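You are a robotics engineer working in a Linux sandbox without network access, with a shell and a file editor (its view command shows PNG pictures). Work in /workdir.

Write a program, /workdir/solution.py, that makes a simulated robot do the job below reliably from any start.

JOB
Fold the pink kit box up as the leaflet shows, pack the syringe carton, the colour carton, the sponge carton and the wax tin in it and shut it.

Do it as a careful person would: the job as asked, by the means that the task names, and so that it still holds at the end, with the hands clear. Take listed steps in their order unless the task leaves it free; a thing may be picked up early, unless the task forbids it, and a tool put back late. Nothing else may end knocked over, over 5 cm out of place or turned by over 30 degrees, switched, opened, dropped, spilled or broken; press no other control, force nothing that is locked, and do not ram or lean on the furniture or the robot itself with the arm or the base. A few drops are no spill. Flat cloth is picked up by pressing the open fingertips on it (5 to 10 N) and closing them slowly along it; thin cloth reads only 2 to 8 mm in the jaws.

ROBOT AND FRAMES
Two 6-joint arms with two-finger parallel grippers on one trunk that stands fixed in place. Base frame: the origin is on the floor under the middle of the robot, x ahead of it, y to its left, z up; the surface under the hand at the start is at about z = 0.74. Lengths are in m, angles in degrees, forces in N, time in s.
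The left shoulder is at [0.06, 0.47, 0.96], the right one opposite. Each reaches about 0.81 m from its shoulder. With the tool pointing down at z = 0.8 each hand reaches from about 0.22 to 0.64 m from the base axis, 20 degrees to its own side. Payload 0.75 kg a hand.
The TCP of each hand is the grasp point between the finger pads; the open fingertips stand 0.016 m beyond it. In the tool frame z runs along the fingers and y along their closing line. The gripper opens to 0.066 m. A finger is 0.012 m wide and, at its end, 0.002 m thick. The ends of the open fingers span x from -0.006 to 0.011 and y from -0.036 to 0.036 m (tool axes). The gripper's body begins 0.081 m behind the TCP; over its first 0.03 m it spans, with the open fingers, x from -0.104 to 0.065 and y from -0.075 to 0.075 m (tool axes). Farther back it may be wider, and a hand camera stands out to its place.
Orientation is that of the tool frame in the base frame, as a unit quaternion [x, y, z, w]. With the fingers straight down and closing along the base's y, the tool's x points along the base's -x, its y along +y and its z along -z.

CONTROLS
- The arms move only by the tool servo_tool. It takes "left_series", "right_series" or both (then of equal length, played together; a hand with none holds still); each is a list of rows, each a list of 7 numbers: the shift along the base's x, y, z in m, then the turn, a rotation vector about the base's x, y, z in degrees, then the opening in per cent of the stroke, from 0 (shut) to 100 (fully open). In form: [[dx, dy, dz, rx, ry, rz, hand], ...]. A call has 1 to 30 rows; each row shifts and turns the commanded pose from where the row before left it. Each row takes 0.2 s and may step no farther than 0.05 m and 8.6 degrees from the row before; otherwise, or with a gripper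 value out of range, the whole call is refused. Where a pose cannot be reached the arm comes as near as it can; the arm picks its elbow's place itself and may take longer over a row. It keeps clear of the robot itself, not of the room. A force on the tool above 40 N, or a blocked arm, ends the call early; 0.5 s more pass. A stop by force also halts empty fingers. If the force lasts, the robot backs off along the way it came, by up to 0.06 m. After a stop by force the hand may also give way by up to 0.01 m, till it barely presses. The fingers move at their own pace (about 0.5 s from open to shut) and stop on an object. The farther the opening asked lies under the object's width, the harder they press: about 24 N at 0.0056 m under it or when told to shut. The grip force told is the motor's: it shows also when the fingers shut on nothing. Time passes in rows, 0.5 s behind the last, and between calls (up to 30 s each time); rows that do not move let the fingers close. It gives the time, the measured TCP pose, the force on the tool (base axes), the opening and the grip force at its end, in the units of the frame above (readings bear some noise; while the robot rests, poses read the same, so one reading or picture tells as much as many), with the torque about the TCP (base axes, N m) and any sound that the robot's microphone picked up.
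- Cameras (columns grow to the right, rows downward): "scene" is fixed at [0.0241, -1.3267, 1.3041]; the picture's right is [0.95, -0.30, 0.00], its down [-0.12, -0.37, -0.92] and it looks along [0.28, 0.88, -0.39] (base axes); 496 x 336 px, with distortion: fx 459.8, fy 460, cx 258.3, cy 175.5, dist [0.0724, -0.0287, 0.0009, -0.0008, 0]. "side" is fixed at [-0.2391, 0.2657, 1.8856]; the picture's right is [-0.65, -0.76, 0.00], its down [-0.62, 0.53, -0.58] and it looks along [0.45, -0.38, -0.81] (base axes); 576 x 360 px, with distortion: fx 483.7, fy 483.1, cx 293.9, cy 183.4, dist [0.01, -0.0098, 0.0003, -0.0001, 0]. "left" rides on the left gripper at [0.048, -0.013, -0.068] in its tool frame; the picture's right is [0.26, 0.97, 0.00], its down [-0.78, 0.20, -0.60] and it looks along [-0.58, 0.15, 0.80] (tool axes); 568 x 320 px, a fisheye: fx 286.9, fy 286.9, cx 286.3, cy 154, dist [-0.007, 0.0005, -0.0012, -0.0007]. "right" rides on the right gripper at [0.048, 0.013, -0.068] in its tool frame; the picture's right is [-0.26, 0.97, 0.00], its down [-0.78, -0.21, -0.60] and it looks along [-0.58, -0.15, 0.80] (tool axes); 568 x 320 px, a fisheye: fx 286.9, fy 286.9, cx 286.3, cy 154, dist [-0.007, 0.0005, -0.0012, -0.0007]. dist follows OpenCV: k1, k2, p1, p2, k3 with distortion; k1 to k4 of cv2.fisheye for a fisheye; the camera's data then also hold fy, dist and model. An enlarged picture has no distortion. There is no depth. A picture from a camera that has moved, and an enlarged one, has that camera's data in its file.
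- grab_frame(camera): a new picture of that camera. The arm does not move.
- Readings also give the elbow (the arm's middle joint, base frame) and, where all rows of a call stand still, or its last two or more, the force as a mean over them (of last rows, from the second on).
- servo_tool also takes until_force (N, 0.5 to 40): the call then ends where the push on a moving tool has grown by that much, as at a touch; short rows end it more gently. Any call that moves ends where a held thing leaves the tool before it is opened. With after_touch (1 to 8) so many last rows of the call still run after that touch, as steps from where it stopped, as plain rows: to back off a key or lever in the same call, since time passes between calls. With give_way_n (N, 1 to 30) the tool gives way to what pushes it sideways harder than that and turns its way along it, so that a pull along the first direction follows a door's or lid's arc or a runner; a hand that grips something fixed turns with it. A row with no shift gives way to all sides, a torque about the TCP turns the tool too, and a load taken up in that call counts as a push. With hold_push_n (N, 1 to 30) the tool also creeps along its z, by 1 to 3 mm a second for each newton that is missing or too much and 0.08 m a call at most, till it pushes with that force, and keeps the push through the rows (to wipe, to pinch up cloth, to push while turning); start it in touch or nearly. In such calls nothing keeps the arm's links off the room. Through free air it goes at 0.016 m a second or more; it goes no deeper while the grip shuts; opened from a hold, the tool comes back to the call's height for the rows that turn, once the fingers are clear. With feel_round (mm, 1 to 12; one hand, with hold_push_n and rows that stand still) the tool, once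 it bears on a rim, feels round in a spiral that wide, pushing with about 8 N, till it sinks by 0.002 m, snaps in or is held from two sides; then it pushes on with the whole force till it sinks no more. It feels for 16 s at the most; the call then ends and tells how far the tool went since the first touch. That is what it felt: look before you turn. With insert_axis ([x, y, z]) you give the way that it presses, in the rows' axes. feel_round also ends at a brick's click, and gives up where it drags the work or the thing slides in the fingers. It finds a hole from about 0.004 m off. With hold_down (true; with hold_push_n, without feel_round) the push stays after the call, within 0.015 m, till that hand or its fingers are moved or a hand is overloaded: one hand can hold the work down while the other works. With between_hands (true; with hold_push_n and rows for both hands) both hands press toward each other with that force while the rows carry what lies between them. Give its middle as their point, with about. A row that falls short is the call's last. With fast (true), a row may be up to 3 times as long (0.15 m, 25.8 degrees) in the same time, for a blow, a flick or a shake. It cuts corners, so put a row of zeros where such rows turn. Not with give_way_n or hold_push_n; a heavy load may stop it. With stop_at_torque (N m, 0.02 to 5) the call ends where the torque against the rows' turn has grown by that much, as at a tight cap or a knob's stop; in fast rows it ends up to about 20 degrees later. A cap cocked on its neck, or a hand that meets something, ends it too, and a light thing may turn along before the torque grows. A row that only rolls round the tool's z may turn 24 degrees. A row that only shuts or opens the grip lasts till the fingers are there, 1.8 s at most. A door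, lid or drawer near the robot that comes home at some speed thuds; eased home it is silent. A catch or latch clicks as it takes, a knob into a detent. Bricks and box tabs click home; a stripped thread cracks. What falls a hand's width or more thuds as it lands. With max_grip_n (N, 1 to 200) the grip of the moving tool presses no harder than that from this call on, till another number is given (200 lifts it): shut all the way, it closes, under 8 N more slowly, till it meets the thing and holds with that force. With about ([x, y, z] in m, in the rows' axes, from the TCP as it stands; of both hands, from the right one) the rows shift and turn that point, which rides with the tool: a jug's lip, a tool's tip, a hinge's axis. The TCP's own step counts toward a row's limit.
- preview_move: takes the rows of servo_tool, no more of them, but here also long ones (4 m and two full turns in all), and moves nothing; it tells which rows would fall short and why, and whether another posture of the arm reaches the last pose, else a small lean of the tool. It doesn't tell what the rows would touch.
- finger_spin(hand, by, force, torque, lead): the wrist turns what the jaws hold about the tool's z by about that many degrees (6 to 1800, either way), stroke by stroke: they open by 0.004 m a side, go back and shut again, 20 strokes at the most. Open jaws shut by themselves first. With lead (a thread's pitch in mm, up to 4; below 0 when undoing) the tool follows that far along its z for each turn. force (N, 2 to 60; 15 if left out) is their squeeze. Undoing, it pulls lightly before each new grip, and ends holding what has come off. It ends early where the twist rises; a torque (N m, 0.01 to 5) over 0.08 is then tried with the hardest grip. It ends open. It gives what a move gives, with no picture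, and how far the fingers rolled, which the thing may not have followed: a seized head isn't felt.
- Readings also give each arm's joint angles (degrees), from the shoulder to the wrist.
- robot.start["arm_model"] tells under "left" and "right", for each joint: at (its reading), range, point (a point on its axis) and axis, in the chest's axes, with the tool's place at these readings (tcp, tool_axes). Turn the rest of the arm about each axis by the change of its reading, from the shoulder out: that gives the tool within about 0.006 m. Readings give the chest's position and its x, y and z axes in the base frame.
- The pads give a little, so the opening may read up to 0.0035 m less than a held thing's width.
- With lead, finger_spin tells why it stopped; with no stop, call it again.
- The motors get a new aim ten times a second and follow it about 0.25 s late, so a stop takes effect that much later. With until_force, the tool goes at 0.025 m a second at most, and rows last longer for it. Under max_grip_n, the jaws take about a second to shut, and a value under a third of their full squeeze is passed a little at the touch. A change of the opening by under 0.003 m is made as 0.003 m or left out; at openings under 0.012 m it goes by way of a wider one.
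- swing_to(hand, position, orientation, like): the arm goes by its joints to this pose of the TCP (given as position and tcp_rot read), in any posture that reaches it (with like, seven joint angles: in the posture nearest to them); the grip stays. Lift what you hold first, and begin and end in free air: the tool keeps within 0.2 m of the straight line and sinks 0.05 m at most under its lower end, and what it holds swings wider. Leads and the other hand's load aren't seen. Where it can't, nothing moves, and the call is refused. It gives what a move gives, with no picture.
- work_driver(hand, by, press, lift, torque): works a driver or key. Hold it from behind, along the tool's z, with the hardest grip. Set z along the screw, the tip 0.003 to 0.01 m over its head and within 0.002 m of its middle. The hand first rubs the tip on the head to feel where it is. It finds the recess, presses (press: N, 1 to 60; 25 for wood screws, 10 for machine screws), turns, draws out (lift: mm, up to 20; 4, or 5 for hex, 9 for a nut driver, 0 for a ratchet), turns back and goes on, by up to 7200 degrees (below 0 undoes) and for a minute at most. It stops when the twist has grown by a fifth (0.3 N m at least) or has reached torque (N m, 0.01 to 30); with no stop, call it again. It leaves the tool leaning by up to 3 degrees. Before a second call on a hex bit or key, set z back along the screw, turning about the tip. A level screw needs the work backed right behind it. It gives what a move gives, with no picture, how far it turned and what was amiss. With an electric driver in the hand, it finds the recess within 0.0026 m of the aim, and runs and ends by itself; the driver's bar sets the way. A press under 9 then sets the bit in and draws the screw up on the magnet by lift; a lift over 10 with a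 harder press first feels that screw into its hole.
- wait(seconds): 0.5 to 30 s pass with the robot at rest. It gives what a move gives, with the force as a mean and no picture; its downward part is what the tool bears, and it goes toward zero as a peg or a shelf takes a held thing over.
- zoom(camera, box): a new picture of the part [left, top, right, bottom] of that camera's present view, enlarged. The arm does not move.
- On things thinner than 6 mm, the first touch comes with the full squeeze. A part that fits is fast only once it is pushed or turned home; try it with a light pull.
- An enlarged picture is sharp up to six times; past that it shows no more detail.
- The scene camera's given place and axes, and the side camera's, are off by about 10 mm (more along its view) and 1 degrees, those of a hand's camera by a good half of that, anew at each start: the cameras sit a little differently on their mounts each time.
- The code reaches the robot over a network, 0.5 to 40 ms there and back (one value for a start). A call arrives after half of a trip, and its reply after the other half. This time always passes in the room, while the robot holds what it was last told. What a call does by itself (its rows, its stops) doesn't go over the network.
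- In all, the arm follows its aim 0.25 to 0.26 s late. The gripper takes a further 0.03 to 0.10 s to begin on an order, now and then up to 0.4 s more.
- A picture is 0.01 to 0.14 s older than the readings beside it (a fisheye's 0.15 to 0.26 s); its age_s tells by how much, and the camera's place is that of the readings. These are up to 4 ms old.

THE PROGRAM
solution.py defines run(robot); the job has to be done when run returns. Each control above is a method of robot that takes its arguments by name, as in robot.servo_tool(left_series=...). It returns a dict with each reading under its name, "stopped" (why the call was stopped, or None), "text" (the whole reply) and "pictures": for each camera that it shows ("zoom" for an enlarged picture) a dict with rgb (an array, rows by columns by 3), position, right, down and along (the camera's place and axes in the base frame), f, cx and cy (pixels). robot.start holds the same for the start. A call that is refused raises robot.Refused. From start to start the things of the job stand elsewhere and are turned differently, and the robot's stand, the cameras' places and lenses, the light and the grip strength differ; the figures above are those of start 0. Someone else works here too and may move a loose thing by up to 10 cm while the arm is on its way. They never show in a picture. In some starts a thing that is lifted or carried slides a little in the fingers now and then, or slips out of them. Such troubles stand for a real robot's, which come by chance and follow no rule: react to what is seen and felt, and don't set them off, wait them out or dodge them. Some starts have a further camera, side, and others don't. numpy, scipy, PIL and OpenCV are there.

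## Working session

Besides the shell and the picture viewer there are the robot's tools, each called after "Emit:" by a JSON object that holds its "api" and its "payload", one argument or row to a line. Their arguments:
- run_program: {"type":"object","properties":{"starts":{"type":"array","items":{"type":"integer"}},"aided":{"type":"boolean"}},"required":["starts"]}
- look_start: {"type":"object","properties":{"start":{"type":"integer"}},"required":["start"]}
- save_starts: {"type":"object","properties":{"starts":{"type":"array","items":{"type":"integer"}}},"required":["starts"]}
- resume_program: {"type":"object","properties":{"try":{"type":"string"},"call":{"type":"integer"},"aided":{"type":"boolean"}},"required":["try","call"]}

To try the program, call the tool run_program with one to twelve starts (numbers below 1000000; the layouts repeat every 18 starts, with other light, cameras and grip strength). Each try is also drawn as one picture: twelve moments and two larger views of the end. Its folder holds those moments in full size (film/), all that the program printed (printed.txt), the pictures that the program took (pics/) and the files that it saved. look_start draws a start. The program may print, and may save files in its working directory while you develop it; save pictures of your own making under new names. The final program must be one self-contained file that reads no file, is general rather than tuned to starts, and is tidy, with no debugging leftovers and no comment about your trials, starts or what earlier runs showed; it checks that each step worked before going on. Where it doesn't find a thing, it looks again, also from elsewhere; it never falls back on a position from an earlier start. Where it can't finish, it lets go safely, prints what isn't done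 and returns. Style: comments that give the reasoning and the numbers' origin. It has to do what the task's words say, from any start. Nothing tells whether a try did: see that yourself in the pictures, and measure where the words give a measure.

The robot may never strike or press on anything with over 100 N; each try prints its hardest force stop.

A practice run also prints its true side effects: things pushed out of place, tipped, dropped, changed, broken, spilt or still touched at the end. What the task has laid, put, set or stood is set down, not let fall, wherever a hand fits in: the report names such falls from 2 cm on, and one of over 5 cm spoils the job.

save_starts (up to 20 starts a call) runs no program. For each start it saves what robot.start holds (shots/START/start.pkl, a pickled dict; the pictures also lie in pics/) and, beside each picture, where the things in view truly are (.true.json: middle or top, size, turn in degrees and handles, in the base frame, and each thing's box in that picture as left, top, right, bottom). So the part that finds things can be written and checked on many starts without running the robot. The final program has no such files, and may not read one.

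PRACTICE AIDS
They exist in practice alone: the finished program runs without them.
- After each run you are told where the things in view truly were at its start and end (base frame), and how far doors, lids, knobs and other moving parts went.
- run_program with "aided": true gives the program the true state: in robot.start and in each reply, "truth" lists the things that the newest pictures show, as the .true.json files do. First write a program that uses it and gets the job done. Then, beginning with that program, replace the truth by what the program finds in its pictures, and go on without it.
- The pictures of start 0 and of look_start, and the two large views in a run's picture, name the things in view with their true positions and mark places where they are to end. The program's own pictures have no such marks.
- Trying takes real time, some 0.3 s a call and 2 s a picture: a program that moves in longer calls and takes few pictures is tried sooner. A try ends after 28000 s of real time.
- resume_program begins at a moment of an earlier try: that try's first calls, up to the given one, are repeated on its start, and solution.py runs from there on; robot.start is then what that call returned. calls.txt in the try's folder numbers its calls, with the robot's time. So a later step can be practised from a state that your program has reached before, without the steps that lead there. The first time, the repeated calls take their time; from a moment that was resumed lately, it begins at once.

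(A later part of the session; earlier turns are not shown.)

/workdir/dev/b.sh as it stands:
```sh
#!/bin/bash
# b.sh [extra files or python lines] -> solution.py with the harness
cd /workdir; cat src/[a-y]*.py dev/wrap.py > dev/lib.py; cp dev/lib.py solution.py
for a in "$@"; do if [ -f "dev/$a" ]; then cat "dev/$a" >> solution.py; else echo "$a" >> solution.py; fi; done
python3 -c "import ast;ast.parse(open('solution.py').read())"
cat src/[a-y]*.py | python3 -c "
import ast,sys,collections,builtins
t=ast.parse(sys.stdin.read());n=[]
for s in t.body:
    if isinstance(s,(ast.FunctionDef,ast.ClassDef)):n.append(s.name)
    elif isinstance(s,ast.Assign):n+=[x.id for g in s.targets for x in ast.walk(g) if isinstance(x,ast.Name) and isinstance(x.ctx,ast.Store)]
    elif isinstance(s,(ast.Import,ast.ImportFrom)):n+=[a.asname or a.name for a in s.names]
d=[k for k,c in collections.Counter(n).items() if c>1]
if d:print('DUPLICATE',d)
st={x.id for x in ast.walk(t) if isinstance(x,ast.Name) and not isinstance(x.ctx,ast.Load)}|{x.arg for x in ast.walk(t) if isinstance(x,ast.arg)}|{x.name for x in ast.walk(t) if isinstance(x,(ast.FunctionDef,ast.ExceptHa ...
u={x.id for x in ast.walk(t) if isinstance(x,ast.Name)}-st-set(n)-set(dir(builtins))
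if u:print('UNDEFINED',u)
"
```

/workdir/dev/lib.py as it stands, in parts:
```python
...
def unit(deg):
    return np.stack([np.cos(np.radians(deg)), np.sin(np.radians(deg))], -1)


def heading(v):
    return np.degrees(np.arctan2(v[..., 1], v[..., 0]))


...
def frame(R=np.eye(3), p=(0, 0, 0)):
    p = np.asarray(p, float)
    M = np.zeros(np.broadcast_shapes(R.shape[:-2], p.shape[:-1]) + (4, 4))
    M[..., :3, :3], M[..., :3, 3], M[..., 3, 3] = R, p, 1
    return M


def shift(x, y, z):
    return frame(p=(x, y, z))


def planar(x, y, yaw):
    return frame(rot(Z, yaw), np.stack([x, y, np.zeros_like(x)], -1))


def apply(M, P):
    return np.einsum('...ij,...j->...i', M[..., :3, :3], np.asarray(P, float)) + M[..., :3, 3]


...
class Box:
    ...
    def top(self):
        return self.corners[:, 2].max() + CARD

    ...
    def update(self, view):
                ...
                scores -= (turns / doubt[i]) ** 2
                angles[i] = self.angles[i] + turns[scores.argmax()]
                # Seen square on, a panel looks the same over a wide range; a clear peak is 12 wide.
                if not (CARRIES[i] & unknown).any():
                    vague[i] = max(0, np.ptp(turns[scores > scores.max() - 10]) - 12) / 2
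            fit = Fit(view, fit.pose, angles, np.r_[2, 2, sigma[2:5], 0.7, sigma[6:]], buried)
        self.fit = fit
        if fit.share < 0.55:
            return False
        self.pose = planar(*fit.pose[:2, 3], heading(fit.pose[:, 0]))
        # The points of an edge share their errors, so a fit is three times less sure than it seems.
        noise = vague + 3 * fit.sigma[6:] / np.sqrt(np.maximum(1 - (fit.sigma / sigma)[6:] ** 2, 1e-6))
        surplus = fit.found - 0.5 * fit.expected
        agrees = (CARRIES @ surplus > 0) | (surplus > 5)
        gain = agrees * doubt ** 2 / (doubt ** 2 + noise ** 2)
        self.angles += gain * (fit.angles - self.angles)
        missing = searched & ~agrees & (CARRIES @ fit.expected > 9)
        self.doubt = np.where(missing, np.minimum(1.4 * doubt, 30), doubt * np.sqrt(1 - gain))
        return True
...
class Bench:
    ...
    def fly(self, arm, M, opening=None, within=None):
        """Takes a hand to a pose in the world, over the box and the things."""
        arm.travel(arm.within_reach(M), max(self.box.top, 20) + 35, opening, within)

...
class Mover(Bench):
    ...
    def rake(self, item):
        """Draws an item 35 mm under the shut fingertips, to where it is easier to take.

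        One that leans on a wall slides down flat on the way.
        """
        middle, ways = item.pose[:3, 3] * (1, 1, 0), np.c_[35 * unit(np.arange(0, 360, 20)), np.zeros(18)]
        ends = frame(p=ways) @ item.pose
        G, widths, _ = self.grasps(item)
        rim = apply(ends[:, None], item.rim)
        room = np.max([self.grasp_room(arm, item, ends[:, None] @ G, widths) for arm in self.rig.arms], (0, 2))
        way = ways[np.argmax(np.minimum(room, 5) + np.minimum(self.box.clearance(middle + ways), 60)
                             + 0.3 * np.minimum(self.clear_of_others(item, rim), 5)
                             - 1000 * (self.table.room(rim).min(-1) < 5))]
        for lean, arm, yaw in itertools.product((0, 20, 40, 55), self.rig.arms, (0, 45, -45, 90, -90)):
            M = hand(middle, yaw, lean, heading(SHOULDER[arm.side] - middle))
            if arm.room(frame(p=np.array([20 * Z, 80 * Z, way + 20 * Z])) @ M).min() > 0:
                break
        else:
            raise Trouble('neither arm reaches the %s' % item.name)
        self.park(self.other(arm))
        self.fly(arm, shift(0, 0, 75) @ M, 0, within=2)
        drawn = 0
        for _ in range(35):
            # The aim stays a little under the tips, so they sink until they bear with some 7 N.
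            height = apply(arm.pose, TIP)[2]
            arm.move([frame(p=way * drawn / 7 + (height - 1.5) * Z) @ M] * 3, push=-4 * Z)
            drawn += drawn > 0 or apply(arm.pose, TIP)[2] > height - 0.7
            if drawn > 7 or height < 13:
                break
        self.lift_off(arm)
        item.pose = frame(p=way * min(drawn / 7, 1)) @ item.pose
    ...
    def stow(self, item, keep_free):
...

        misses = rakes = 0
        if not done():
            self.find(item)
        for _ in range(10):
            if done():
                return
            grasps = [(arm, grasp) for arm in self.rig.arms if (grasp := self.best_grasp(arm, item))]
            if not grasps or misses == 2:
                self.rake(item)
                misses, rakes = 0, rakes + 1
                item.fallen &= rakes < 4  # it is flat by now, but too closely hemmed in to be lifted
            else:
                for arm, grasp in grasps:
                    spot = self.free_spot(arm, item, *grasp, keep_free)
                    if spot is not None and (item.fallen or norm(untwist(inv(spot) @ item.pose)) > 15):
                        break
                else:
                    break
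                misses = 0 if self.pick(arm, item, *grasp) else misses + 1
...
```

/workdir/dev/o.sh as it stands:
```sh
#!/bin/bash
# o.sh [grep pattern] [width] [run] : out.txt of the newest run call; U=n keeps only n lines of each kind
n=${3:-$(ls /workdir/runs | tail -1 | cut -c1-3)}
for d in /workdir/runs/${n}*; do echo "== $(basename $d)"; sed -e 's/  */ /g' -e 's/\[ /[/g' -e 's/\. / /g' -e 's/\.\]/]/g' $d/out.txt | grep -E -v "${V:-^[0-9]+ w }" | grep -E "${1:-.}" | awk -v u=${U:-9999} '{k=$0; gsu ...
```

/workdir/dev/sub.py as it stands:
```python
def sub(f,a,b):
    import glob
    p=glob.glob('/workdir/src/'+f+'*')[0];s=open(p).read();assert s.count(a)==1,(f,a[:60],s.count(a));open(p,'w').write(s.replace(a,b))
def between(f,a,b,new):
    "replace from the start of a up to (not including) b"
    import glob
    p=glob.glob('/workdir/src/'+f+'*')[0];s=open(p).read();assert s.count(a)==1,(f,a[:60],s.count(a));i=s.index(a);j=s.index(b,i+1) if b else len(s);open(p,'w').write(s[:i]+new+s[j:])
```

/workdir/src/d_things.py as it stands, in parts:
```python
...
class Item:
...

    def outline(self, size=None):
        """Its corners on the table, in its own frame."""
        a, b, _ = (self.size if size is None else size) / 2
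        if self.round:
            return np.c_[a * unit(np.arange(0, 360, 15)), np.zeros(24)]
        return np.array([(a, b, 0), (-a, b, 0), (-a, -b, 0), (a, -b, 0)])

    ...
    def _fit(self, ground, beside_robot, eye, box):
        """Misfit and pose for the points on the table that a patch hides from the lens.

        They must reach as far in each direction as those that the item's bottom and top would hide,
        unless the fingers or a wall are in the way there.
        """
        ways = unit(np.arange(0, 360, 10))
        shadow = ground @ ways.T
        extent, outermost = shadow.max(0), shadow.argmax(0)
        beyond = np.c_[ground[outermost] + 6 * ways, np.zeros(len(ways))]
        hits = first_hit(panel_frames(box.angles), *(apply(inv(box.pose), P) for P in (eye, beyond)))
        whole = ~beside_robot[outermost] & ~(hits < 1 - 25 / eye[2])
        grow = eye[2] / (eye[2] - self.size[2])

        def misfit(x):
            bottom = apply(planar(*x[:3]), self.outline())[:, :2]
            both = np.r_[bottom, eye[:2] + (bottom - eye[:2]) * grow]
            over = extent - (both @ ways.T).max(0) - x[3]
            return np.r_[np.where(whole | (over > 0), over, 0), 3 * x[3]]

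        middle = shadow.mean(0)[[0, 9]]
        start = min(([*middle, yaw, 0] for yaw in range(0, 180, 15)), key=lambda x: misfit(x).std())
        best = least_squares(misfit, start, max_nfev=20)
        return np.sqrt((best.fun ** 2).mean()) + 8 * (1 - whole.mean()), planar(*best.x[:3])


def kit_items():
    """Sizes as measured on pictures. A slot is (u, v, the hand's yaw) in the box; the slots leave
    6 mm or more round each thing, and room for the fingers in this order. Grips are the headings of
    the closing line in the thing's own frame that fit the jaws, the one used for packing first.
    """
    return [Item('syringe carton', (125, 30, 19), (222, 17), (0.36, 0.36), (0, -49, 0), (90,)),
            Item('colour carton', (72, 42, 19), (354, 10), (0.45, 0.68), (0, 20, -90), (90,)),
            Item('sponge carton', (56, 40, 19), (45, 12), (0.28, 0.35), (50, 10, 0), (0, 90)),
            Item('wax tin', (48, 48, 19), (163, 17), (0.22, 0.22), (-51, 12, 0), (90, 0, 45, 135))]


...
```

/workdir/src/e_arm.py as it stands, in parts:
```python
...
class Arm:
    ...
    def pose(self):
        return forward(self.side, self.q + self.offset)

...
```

```bash
cd /workdir; cat src/i_lid.py; grep -n "RESUME" -A12 dev/wrap.py | sed -n 1,60p | cut -c1-220
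```

```text
# ----------------------------------------------------------------------------- packing and shutting

def on_lid(wall, lid, along, off=CARD / 2):
    """(v, z) of a point at a distance from the lid's crease, `off` outside the middle of its card."""
    return ((76.6, CARD / 2) + 47 * unit(wall) + along * unit(wall + lid) + off * unit(wall + lid - 90)) * (-1, 1)


LID = 143.3  # from its crease to the flap's


def flap_grip(lift, flap, along=19):
    """The right hand on the flap, the lid lifted by an angle; the back wall's crease takes most."""
    at = on_lid(0.8 * lift, 0.2 * lift, LID, 0) + along * unit(lift + flap) * (-1, 1)
    return hand((0, *at), 0, min(45, lift + flap - 90), 90)


def lid_scoop(point, lean, opening=OPEN):
    """The right hand behind the lid, with its lower fingertip at (v, z)."""
    return hand((0, *point), 0, lean, -90, -1, opening)


def straddle(total, along, over=0, opening=36, dip=46):
    """The left hand astride the flap's crease, the lid being `total` degrees from flat.

    The upper fingertip is on the lid; the lower one lies `dip` degrees under the lid's plane.
    """
    return hand((0, *on_lid(86, total - 86, along, CARD / 2 + over)), 0, dip + total - 180, 90, -1, opening)


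RIM_PIN = hand((0, 74.5, 50), 0, 45, 90)        # on top of the front wall
BACK_STOP = hand((0, -84, 34), -90, 35, -90)    # both fingertips just behind the back wall
# Rows of back wall, lid, where the fingertip touches the lid, the hand's lean and its opening. The
# tip moves outward: sliding inward, it would fold the lid before the wall and crush the back ears.
# The lid's end and the flap lie between the jaws, and nearer than 110 mm they would jam there.
RAISING = ((12, 6, 121, 62, OPEN), (25, 12, 121, 65, OPEN), (45, 14, 122, 65, OPEN), (65, 15, 124, 65, OPEN),
           (80, 15, 126, 62, OPEN), (92, 16, 127, 58, OPEN))
CURLING = ((90, 30, 126, 55, OPEN), (89, 48, 120, 50, 30), (88, 62, 105, 45, 0))
HANDOVER = (87, 70, 90, 43, 0)


def lid_push(wall, lid, along, lean, opening, gap=0):
    return lid_scoop(on_lid(wall, lid, along, CARD / 2 + gap), lean, opening)


class Packer(Folder):
    """Packs the things, and shuts the lid as the leaflet's last two steps show."""

    def pack_needs(self):
        return [(self.left, hand((*item.slot[:2], z), item.slot[2]), NO_PUSH)
                for item in self.items for z in (8, 75)]

    def lid_needs(self):
        left, right = self.left, self.right
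        return [(right, M, NO_PUSH) for M in (flap_grip(0, 60), flap_grip(40, 60), lid_scoop((-300, 7), 60),
                                              lid_push(*RAISING[-1]), lid_push(*HANDOVER), BACK_STOP)] + [
            (left, RIM_PIN, -12 * Z), (left, straddle(157, 140, 40), NO_PUSH),
            (left, straddle(180, 122, 0, 55, 0), -8 * Z)]

    def inspect_box(self, items):
        """Looks into the box, and notes which of these items lie in it."""
        view = self.observe(self.left, at=(-25, 0, 10))
        for item in items:
            if not self.sight(item, [view], 2.5):
                self.find(item)
            item.packed = self.lies_packed(item)

    def watched_pose(self):
        """The box's pose as the parked right hand sees it; the left one's view is blocked by its load."""
        box = copy.deepcopy(self.box)
        return box.pose if box.update(self.right.look()) else None

    def pack(self):
        """Sets each thing down in its slot, and sees that it lies there."""
        box, left = self.box, self.left
        for _ in range(12):
            self.ensure(self.pack_needs() + self.lid_needs())
            item = next((item for item in self.items if not item.packed), None)
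            if item is None:
                return
            self.find(item)
            self.fly(self.right, hand(PARKING['right'], 0, 35, -90), OPEN)
            self.observe(left)
            before, grasp = self.watched_pose(), self.best_grasp(left, item, True)
            if self.room_at(box.pose, self.pack_needs()) < -5 or not grasp or not self.pick(left, item, *grasp):
                continue
            u, v, yaw = item.slot
            slot = box.pose @ shift(0, 0, CARD) @ planar(u, v, yaw + 90 - heading(grasp[0][:, 1]))
            if self.hold_over(slot, box.top + 12):
                now = before if before is None else self.watched_pose()
                if before is not None and (now is None or norm(untwist(inv(before) @ now)) > 7):
                    raise Trouble('the box has been moved')
                self.bring(slot, box.top + 12)
            self.inspect_box([thing for thing in self.items if thing.packed or thing is item])
        raise Trouble('the %s is not in the box' % item.name)

    @property
    def lid_total(self):
        return self.box['back wall'] + self.box['lid']

    def observe_lid(self, arm, wall, lid, doubt):
        self.box.expect('back wall', wall, doubt)
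        self.box.expect('lid', lid, doubt)
        self.observe(arm, 'lid', within=5)

    def lift_by_flap(self, lift):
        """Lifts the lid until its creases keep its end high enough for a finger to pass under."""
        box, right = self.box, self.right
        start, flap = self.lid_total, box['flap']
        self.hover(right, flap_grip(start, flap, 80), OPEN)
        right.reach(box.pose @ flap_grip(start, flap, 45), 36)
        right.reach(box.pose @ flap_grip(start, flap), within=2, step=12)
        right.grip(0, 10, rows=7)
        self.work(right, [flap_grip(a, flap) for a in np.linspace(start, lift, 6)[1:]], step=12)
        self.rig.wait(10)
        # Eased back to where the card would hold it, the lid does not spring from the fingers.
        self.work(right, [flap_grip(a, flap) for a in np.linspace(lift, lift / 2, 4)[1:]], step=12)
        right.grip(36, rows=3)
        right.reach(box.pose @ flap_grip(lift / 2, flap, 80))
        self.observe_lid(right, 0.2 * lift, 0.05 * lift, 5)

    def raise_back(self):
        """Leaflet, step 7: the right hand stands the back wall up and curls the lid over the box."""
        box, left, right = self.box, self.left, self.right
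        self.hover(left, shift(0, 0, 50) @ RIM_PIN, OPEN)
        left.reach(box.pose @ shift(0, 0, 5) @ RIM_PIN, 0, within=2)
        self.work(left, [shift(0, 0, z) @ RIM_PIN for z in (2, 0, 0, 0)], push=(0, -1, -12))
        for lift in (42, 50, 58, None):
            end, height = on_lid(box['back wall'], box['lid'], LID)
            if height > 14:
                break
            if lift is None:
                raise Trouble('the lid does not stay off the table')
            self.lift_by_flap(lift)
        rows = [row for row in RAISING + CURLING if row[0] + row[1] > self.lid_total + 5]
        right.finger = -1
        if self.lid_total < 30:
            # The upper finger has to pass over the flap, so the lower one goes in as high as it can.
            z = max(6, height - 12)
            self.hover(right, lid_scoop((-300, z + 60), 60), OPEN)
            right.reach(box.pose @ lid_scoop((-290, z), 60), within=2)
            self.work(right, [lid_scoop((end + 3, z), 60), lid_scoop((end + 16, z + 7), 60)], step=6)
        else:
            behind = (box['back wall'], box['lid'], *(rows or CURLING[-1:])[0][2:])
            right.travel(box.pose @ lid_push(*behind, 45), box.top + 35, behind[-1])
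            right.reach(box.pose @ lid_push(*behind, 8))
        for row in rows:
            if self.work(right, lid_push(*row), [row[-1]], step=10):
                raise Trouble('the lid jammed')
            if row == RAISING[-1]:
                self.rig.wait(15)  # for the back wall's crease to take its set
        self.lift_off(left, 5)
        left.reach(box.pose @ np.array([shift(0, 60, 25) @ RIM_PIN, hand((0, 140, 130), 0, 30, 90)]), 36)
        self.work(right, [lid_push(*HANDOVER)] * 3, 0, step=4)
        right.finger = 0
        box.expect('back wall', HANDOVER[0], 2.5)
        box.expect('lid', HANDOVER[1], 5)

    def tuck_flap(self):
        """Leaflet, step 8: the left hand holds the flap bent in while it lowers the lid, then lets
        it spring against the front wall. The right hand keeps the box from sliding away.
        """
        box, left, right = self.box, self.left, self.right
        left.reach(box.pose @ straddle(self.lid_total, 150, 40), OPEN)
        box.expect('flap', box['flap'], 5)
        if not box.update(left.look()) or not 140 < self.lid_total < 168:
            raise Trouble('the lid does not stand over the box')
        total = self.lid_total
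        left.finger = -1
        left.reach(box.pose @ straddle(total, 140, 25), 36)
        left.reach(box.pose @ straddle(total, 134, 6), within=1.5)
        self.work(left, straddle(total + 1, 132), push=-2 * Z, step=3)
        right.reach([shift(0, 0, 30) @ right.pose, box.pose @ shift(0, -46, 56) @ BACK_STOP])
        right.reach(box.pose @ shift(0, -14, 0) @ BACK_STOP, 50)
        right.reach(box.pose @ BACK_STOP, within=1.5)
        for angle, along, force in ((total, 122, 2), (total, 112, 4), (total, 106, 5), (163, 106, 5), (169, 106, 4)):
            self.work(left, straddle(max(angle, total), along), push=(0, -force, -2), step=3)
        # The lower finger leaves over the front wall as the jaws open and the hand comes upright.
        self.work(left, [straddle(170, 112, 0, 40, 35), straddle(171, 120, 0, 55, 15)], [40, 55], -3 * Z, step=3)
        for angle in (175, 178, 180):
            self.work(left, straddle(angle, 122, 0, 55, 0), push=-Z, step=3)
        for _ in range(3):
            if left.miss[2] < -1:
                left.make_up(3)
        self.rig.wait(30)
        self.lift_off(left)
        right.reach(box.pose @ np.array([shift(0, -15, 0) @ BACK_STOP, shift(0, -50, 70) @ BACK_STOP]))
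        self.park(right)
        box.expect('flap', 87, 3)
        self.observe_lid(left, 87, 90, 6)

    def shut_lid(self):
        if self.lid_total < 175:
            self.ensure(self.lid_needs())
            self.raise_back()
            self.tuck_flap()
        if self.lid_total < 175:
            raise Trouble('the lid stands open by %.0f degrees' % (180 - self.lid_total))


97:        if c in SPY.start['pictures'] or RESUME:
98-            try: SPY.grab_frame(camera=c)
99-            except Exception: pass
100-        if all(TRUE[n] in SPY.truth for n in names): break
101-    return ' '.join('%s=%s' % (short(n), round(SPY.truth[TRUE[n]]['now']) if TRUE[n] in SPY.truth else '-') for n in names)
102-_withdraw = Job.withdraw
103-def withdraw(s):
104-    if sys.exc_info()[1] is not None:
105-        tb = traceback.extract_tb(sys.exc_info()[2]); P('TROUBLE', repr(sys.exc_info()[1])[:150], '<'.join(f.name for f in tb[::-1] if f.name not in ('f', 'work'))[:120])
106-        Pk(open('t%d.pkl' % SPY.n, 'wb')).dump((s, SPY.n, SPY.truth, STEP))
107-    return _withdraw(s)
108-Job.withdraw = withdraw
109-RECOVER = True; STEP = 0
110:TRCAM = ('side', 'scene', 'left'); SPY = None; PRE = None; TRACE = {}; VERBOSE = False; RESUME = None; LAST = 99; EXTRA = None
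111-def run(robot):
112-    global SPY, STEP
113-    np.set_printoptions(suppress=True); SPY = Spy(robot); first = 0
114:    if RESUME:
115:        job, SPY.n, SPY.truth, first = Un(open(RESUME, 'rb')).load()
116-        old = {it.name: it for it in job.items}; job.items = kit_items()
117-        for it in job.items: it.pose = old[it.name].pose; it.packed = getattr(old[it.name], 'packed', False); it.fallen = getattr(old[it.name], 'fallen', False)
118-        job.box.__dict__.setdefault('locked', np.zeros(len(NAMES), bool)); job.__dict__.setdefault('carried', None)
119-        if PRE: PRE(job)
120-    else: job = Job(SPY)
121-    try:
122-        for k, (step, _, creases) in enumerate(job.steps()):
123-            if k < first or k > LAST: continue
124:            if k > first or not RESUME:
125-                if k: Pk(open('s%d.pkl' % k, 'wb')).dump((job, SPY.n, SPY.truth, k))
126-            STEP = k; P('STEP', k, step.__name__, 't=%.0f' % job.rig.readings['time_s'], 'cpu=%.0f' % time.process_time())
127-            if not RECOVER: step()
128-            elif not job.attempt(step, creases): raise Trouble('GAVE UP')
129-        Pk(open('s%d.pkl' % (min(k, LAST) + 1), 'wb')).dump((job, SPY.n, SPY.truth, min(k, LAST) + 1)); P('END t=%.0f' % job.rig.readings['time_s'], 'cpu=%.0f' % time.process_time())
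130-        if EXTRA: EXTRA(job)
131-        if LAST > 8: job.withdraw(); P('FINAL', *['%s=%.0f' % (short(n), SPY.truth[TRUE[n]]['now']) for n in NAMES[1:] if TRUE[n] in SPY.truth])
132-    except Exception:
133-        P('EXC', traceback.format_exc()[-700:]); Pk(open('sx.pkl', 'wb')).dump((job, SPY.n, SPY.truth, k))
```

```bash
cd /workdir/dev; cat > /tmp/e.py <<'EOF'
from sub import *
sub('d_', '''    def outline(self, size=None):
        """Its corners on the table, in its own frame."""
        a, b, _ = (self.size if size is None else size) / 2
        if self.round:
''', '''    @property
    def standing(self):
        """Whether it stands on an edge after a fall; its pose is then raised as much as its top."""
        return self.pose[2, 3] > 8

    def outline(self, size=None):
        """Its corners on the table, in its own frame."""
        a, b, _ = (self.size if size is None else size) / 2
        if a == b:
''')
between('d_', '''        grow = eye[2] / (eye[2] - self.size[2])
''', '''def kit_items():''', '''
        def misfit(x, size):
            bottom = apply(planar(*x[:3]), self.outline(size))[:, :2]
            both = np.r_[bottom, eye[:2] + (bottom - eye[:2]) * eye[2] / (eye[2] - size[2])]
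            over = extent - (both @ ways.T).max(0) - x[3]
            return np.r_[np.where(whole | (over > 0), over, 0), 3 * x[3]]

        fits, guesses = [], [[*shadow.mean(0)[[0, 9]], yaw, 0] for yaw in range(0, 180, 15)]
        for order in ([0, 1, 2], [0, 2, 1], [1, 2, 0]) if self.fallen else ([0, 1, 2],):
            size = self.size[order]
            if size[2] < min(80, eye[2] / 2):
                guess = min(guesses, key=lambda x: misfit(x, size).std())
                best, rise = least_squares(misfit, guess, args=(size,), max_nfev=20), size[2] - self.size[2]
                fits.append((np.sqrt((best.fun ** 2).mean()) + 8 * (1 - whole.mean()) + 0.7 * (rise > 0),
                             shift(0, 0, rise) @ planar(*best.x[:3])))
        return min(fits, key=lambda fit: fit[0])


''')
sub('g_', '''                return False
        # The outline does not''', '''                return False
        if item.standing:
            return False
        # The outline does not''')
sub('g_', '''        One that leans on a wall slides down flat on the way.
        """
        middle, ways = item.pose[:3, 3] * (1, 1, 0), np.c_[35 * unit(np.arange(0, 360, 20)), np.zeros(18)]
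        ends = frame(p=ways) @ item.pose
''', '''        One that leans on a wall slides down flat on the way, and one on its edge is laid over.
        """
        turns = heading(item.pose[:, 0]) + (np.array([90, 270]) if item.standing else np.arange(0, 360, 20))
        item.pose = planar(*item.pose[:2, 3], heading(item.pose[:, 0]))
        middle, ways = item.pose[:3, 3], np.c_[35 * unit(turns), 0 * turns]
        ends = frame(p=ways) @ item.pose
''')
sub('g_', '''np.array([20 * Z, 80 * Z, way + 20 * Z])''', '''np.array([20 * Z, 90 * Z, way + 20 * Z])''')
sub('g_', '''        self.fly(arm, shift(0, 0, 75) @ M, 0, within=2)
        drawn = 0
        for _ in range(35):''', '''        self.fly(arm, shift(0, 0, 85) @ M, 0, within=2)
        drawn = 0
        for _ in range(45):''')
sub('g_', '''            if not grasps or misses == 2:''', '''            if not grasps or misses == 2 or item.standing:''')
sub('g_', '''item.fallen &= rakes < 4  # it is flat''', '''item.fallen &= rakes < 4  # it is flat''')
EOF
PYTHONPATH=.:$PYTHONPATH python3 /tmp/e.py; sed -n '/def _fit/,/^def kit_items/p' ../src/d_things.py | head -20
cat > /tmp/pre.py <<'EOF'
RESUME='/workdir/runs/077_start30/t1069.pkl'
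def PRE(job):
    job.box.pose = planar(372, 28, 6.3)
    for it in job.items[:2]:
        it.packed = True; it.pose = job.box.pose @ planar(it.slot[0], it.slot[1], it.slot[2])
    it = job.items[2]; it.fallen = True; it.pose = planar(520, 100, 0)
EOF
./b.sh /tmp/pre.py; sed -n 1,60p wrap.py | cut -c1-200; grep -n "^ *119[0-9]" ../runs/084_start30/calls.txt | cut -c1-100
```

```text
    def _fit(self, ground, beside_robot, eye, box):
        """Misfit and pose for the points on the table that a patch hides from the lens.

        They must reach as far in each direction as those that the item's bottom and top would hide,
        unless the fingers or a wall are in the way there.
        """
        ways = unit(np.arange(0, 360, 10))
        shadow = ground @ ways.T
        extent, outermost = shadow.max(0), shadow.argmax(0)
        beyond = np.c_[ground[outermost] + 6 * ways, np.zeros(len(ways))]
        hits = first_hit(panel_frames(box.angles), *(apply(inv(box.pose), P) for P in (eye, beyond)))
        whole = ~beside_robot[outermost] & ~(hits < 1 - 25 / eye[2])

        def misfit(x, size):
            bottom = apply(planar(*x[:3]), self.outline(size))[:, :2]
            both = np.r_[bottom, eye[:2] + (bottom - eye[:2]) * eye[2] / (eye[2] - size[2])]
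            over = extent - (both @ ways.T).max(0) - x[3]
            return np.r_[np.where(whole | (over > 0), over, 0), 3 * x[3]]

        fits, guesses = [], [[*shadow.mean(0)[[0, 9]], yaw, 0] for yaw in range(0, 180, 15)]
# ---- development harness (not part of the final program)
import pickle, sys, time, traceback, io
TRUE = {n: ('pink kit box ' + n.replace('far', 'left').replace('near', 'right').replace('wing', 'lid wing').replace('flap', 'lid flap')) for n in NAMES}
class Spy:
    def __init__(s, robot):
        s.robot = robot; s.start = robot.start; s.Refused = robot.Refused; s.n = 0; s.truth = {}; s.fresh = {}
        s.out = open('out.txt', 'w'); s.data = open('data.pkl', 'wb'); s.note(robot.start)
    def note(s, r):
        if r.get('pictures') and 'truth' in r:
            s.fresh = {t['name']: t for t in r['truth']}; s.truth.update(s.fresh)
    def p(s, *a): print(s.n, *a, file=s.out, flush=True)
    def __getattr__(s, name):
        def f(**kw):
            r = getattr(s.robot, name)(**kw); s.n += 1; s.note(r)
            extra = [k[:40] + ':' + str(v)[:150] for k, v in r.items() if not k.startswith(('left_', 'right_', 'chest', 'text', 'truth', 'pictures', 'stopped', 'time_s', 'taken')) and 'joints allow' n
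            if name != 'preview_move' and (r.get('stopped') or extra): s.p('  !', name, (r.get('stopped') or '')[:110], *extra)
            return r
        return f
class Pk(pickle.Pickler):
    def persistent_id(s, o):
        if isinstance(o, type) and o.__module__ == View.__module__ and o.__name__ in globals(): return o.__name__
        if isinstance(o, Spy): return 'SPY'
class Un(pickle.Unpickler):
    def persistent_load(s, n): return globals().get(n)
def _vget(s): return {k: v for k, v in s.__dict__.items() if k not in ('smooth', 'pink', 'blind')}
def _vset(s, d): s.__dict__.update(d)
View.__getstate__ = _vget; View.__setstate__ = _vset
Rig.__getstate__ = lambda s: {**s.__dict__, 'readings': {k: v for k, v in s.readings.items() if k not in ('pictures', 'truth')}}
def record(kind, *o): Pk(SPY.data).dump((kind, SPY.n, *o)); SPY.data.flush()
def records(path):
    f = open(path, 'rb')
    while f.peek(1): yield Un(f).load()
def P(*a): SPY and SPY.p(*a)
def r1(x): return np.round(x, 1)
def true_pose(truth):
    b = truth.get('pink kit box')
    return None if b is None else planar(b['centre'][0] * 1000, b['centre'][1] * 1000, b['yaw'] - 180)
def xyy(M): return r1([M[0, 3], M[1, 3], heading(M[:, 0])])
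def short(n): return ''.join(w[0] for w in n.split()) if ' ' in n else n
def draw(view, pose, angles):
    im = view.rgb[..., ::-1].copy(); C = inv(view.pose) @ pose
    _, Q, _, _ = pink_edges(angles, inv(C)[:3, 3]); px = view.project(apply(C, Q))
    for a in px[~view.hidden(px)]: cv2.circle(im, (int(round(a[0])), int(round(a[1]))), 0, (0, 255, 0), -1)
    return im
_update = Box.update
def update(s, view):
    before = (s.pose.copy(), s.angles.copy(), s.doubt.copy()); ok = _update(s, view); T = SPY.fresh
    record('update', view, before, T)
    bad = []
    for i, n in enumerate(NAMES):
        t = T.get(TRUE[n], {}).get('now')
        if i and (before[2][i] > 4 or (t is not None and abs(t - s.angles[i]) > 2.5)): bad.append('%s=%.0f(%s)%s' % (short(n), s.angles[i], '-' if t is None else '%.0f' % t, '?%.0f' % s.doubt[i] if s.
    B = true_pose(T); e = None if B is None else xyy(inv(B) @ s.pose)
    if bad or not ok or VERBOSE or (e is not None and abs(e).max() > 3): P('   see', view.arm.side[0], 'ok' if ok else 'FAIL', '%d/%.2f' % (s.fit.found.sum(), s.fit.share), np.round(xyy(s.pose)).astyp
    return ok
Box.update = update
def logged(cls, name, fmt):
    old = getattr(cls, name)
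    def f(s, *a, **k):
        r = old(s, *a, **k)
1190:1190 2839.1 s servo_tool
1191:1191 2840.4 s servo_tool
1192:1192 2841.7 s servo_tool
1193:1193 2843.1 s servo_tool
1194:1194 2844.2 s servo_tool
1195:1195 2846.3 s servo_tool
1196:1196 2848.6 s servo_tool
1197:1197 2848.6 s grab_frame
1198:1198 2851.6 s servo_tool
1199:1199 2851.7 s grab_frameTraceback (most recent call last):
  File "<string>", line 1, in <module>
    import ast;ast.parse(open('solution.py').read())
               ~~~~~~~~~^^^^^^^^^^^^^^^^^^^^^^^^^^^^
    return compile(source, filename, mode, flags,
                   _feature_version=feature_version, optimize=optimize)
  File "<unknown>", line 2573
    /tmp/pre.py
    ^
SyntaxError: invalid syntax
```

```bash
cd /workdir/dev; cat b.sh; cp /tmp/pre.py x_pre.py; ./b.sh x_pre.py; tail -3 ../solution.py
```

```text
#!/bin/bash
# b.sh [extra files or python lines] -> solution.py with the harness
cd /workdir; cat src/[a-y]*.py dev/wrap.py > dev/lib.py; cp dev/lib.py solution.py
for a in "$@"; do if [ -f "dev/$a" ]; then cat "dev/$a" >> solution.py; else echo "$a" >> solution.py; fi; done
python3 -c "import ast;ast.parse(open('solution.py').read())"
cat src/[a-y]*.py | python3 -c "
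import ast,sys,collections,builtins
t=ast.parse(sys.stdin.read());n=[]
for s in t.body:
    if isinstance(s,(ast.FunctionDef,ast.ClassDef)):n.append(s.name)
    elif isinstance(s,ast.Assign):n+=[x.id for g in s.targets for x in ast.walk(g) if isinstance(x,ast.Name) and isinstance(x.ctx,ast.Store)]
    elif isinstance(s,(ast.Import,ast.ImportFrom)):n+=[a.asname or a.name for a in s.names]
d=[k for k,c in collections.Counter(n).items() if c>1]
if d:print('DUPLICATE',d)
st={x.id for x in ast.walk(t) if isinstance(x,ast.Name) and not isinstance(x.ctx,ast.Load)}|{x.arg for x in ast.walk(t) if isinstance(x,ast.arg)}|{x.name for x in ast.walk(t) if isinstance(x,(ast.FunctionDef,ast.ExceptHandler))}
u={x.id for x in ast.walk(t) if isinstance(x,ast.Name)}-st-set(n)-set(dir(builtins))
if u:print('UNDEFINED',u)
"
    for it in job.items[:2]:
        it.packed = True; it.pose = job.box.pose @ planar(it.slot[0], it.slot[1], it.slot[2])
    it = job.items[2]; it.fallen = True; it.pose = planar(520, 100, 0)
```

Emit:
{"api": "resume_program", "payload": {
  "try": "084_start30",
  "call": 1197,
  "aided": true
}}

```text
start 30: the program ran to its end; ended at 3463 s after 335 calls; force stops 0; side effects: none; picture: runs/085_start30/film.png
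truly, at the start (base frame, m): pink kit box middle [0.264, -0.184, 0.741], turned -170.0 degrees; syringe carton middle [0.368, 0.061, 0.749], turned 7.0 degrees; pink kit box inside top [0.264, -0.185, 0.743], turned -170.0 degrees; colour carton middle [0.359, 0.231, 0.749], turned 80.0 degrees; sponge carton middle [0.495, 0.06, 0.749], turned 150.0 degrees; wax tin middle [0.243, 0.14, 0.749], turned -43.0 degrees; pink kit box inner wall middle [0.238, -0.032, 0.741], turned to 0.0 degrees (shut 90.0, open 0.0); pink kit box left front ear middle [0.36, -0.063, 0.741], turned to -0.0 degrees (shut 90.0, open 0.0); pink kit box wall top middle [0.242, -0.058, 0.741], turned to -0.0 degrees (shut 90.0, open 0.0); pink kit box left side middle [0.377, -0.164, 0.741], turned to 0.0 degrees (shut 90.0, open 0.0); pink kit box front wall middle [0.247, -0.085, 0.741], turned to -0.0 degrees (shut 90.0, open 0.0); pink kit box back wall middle [0.28, -0.282, 0.741], turned to -0.0 degrees (shut 90.0, open 0.0); pink kit box left back ear middle [0.394, -0.262, 0.741], turned to 0.0 degrees (shut 90.0, open 0.0); pink kit box right side middle [0.15, -0.203, 0.741], turned to 0.0 degrees (shut 90.0, open 0.0); pink kit box right back ear middle [0.167, -0.301, 0.741], turned to 0.0 degrees (shut 90.0, open 0.0); pink kit box lid middle [0.296, -0.376, 0.741], turned to 0.0 degrees (shut 90.0, open 0.0)
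truly, at the end (base frame, m): pink kit box middle [0.352, 0.04, 0.741], turned -180.0 degrees; syringe carton middle [0.357, -0.017, 0.752], turned 0.0 degrees; pink kit box inside top [0.352, 0.038, 0.743], turned -180.0 degrees; colour carton middle [0.354, 0.059, 0.752], turned -90.0 degrees; sponge carton middle [0.406, 0.052, 0.752], turned 89.0 degrees; wax tin middle [0.299, 0.051, 0.752], turned 119.0 degrees; pink kit box wall top middle [0.351, 0.113, 0.789], turned to 90.3 degrees (shut 90.0, open 0.0); pink kit box front wall middle [0.351, 0.117, 0.765], turned to 89.4 degrees (shut 90.0, open 0.0); pink kit box inner wall middle [0.351, 0.11, 0.765], turned to 88.8 degrees (shut 90.0, open 0.0); pink kit box lid flap middle [0.351, 0.105, 0.769], turned to 86.7 degrees (shut 90.0, open 0.0); box leaflet middle [0.625, -0.325, 0.873], turned -95.0 degrees; pink kit box lid middle [0.352, 0.033, 0.788], turned to 92.9 degrees (shut 90.0, open 0.0); pink kit box right lid wing middle [0.267, 0.035, 0.77], turned to 95.4 degrees (shut 90.0, open 0.0); pink kit box right side middle [0.26, 0.039, 0.765], turned to 89.4 degrees (shut 90.0, open 0.0); pink kit box left lid wing middle [0.437, 0.036, 0.77], turned to 96.6 degrees (shut 90.0, open 0.0); pink kit box left side middle [0.444, 0.041, 0.765], turned to 89.3 degrees (shut 90.0, open 0.0)
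truly, parts that move: pink kit box inner wall turns from 90 (shut) to 0 (open) degrees: 0 at the start, 0 to 88.8 on the way, 88.8 at the end; pink kit box left front ear turns from 90 (shut) to 0 (open) degrees: -0 at the start, -0 to 90.1 on the way, 90 at the end; pink kit box wall top turns from 90 (shut) to 0 (open) degrees: -0 at the start, -0 to 90.5 on the way, 90.3 at the end; pink kit box left side turns from 90 (shut) to 0 (open) degrees: 0 at the start, 0 to 89.4 on the way, 89.3 at the end; pink kit box front wall turns from 90 (shut) to 0 (open) degrees: -0 at the start, -0 to 90.6 on the way, 89.4 at the end; pink kit box back wall turns from 90 (shut) to 0 (open) degrees: -0 at the start, -0 to 90.5 on the way, 87.4 at the end; pink kit box left back ear turns from 90 (shut) to 0 (open) degrees: 0 at the start, 0 to 92.1 on the way, 89.4 at the end; pink kit box right side turns from 90 (shut) to 0 (open) degrees: 0 at the start, 0 to 89.4 on the way, 89.4 at the end
pack: the left arm was stopped: it fell short
```

```bash
cd /workdir/dev; U=3 ./o.sh 'rake|pick|bring|TROUBLE|EXC|FINAL|LOST' 160
```

```text
== 085_start30
1070 TROUBLE Trouble('the left arm was stopped: it fell short') reach<travel<fly<find<stow<make_way<ensure<pack<attempt
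1119 rake spo to [411 43 100]
1131 pick spo l False at [418 32 100] err [15.1 -13.2 -0.9] lean 13 w 65.8 G 0.0
1155 rake spo to [418 42 106]
1177 rake spo to [429 46 101]
1186 pick spo l True at [439 44 102] err [2.6 -5.4 0.2] lean 0 w 54.9 G 6.5
1201 bring [440 180 0]
1227 pick spo l True at [440 182 1] err ? lean 0 w 54.9 G 7.0
1242 bring [402 40 90]
1252 pick col l True at [334 47 99] err [0.9 -5.2 2.8] lean 0 w 41.3 G 7.4
1265 bring [344 180 0]
1281 pick col l True at [342 180 -2] err [4.1 -5.6 -1.2] lean 0 w 41.2 G 7.3
1317 pick wax l True at [256 239 61] err [5.5 -5.4 0 ] lean 0 w 47.2 G 5.3
1404 FINAL fw=89 wt=90 iw=89 bw=87 lid=93 flap=87 fs=89 ffe=90 fbe=90 fw=97 ns=89 nfe=90 nbe=89 nw=95
```

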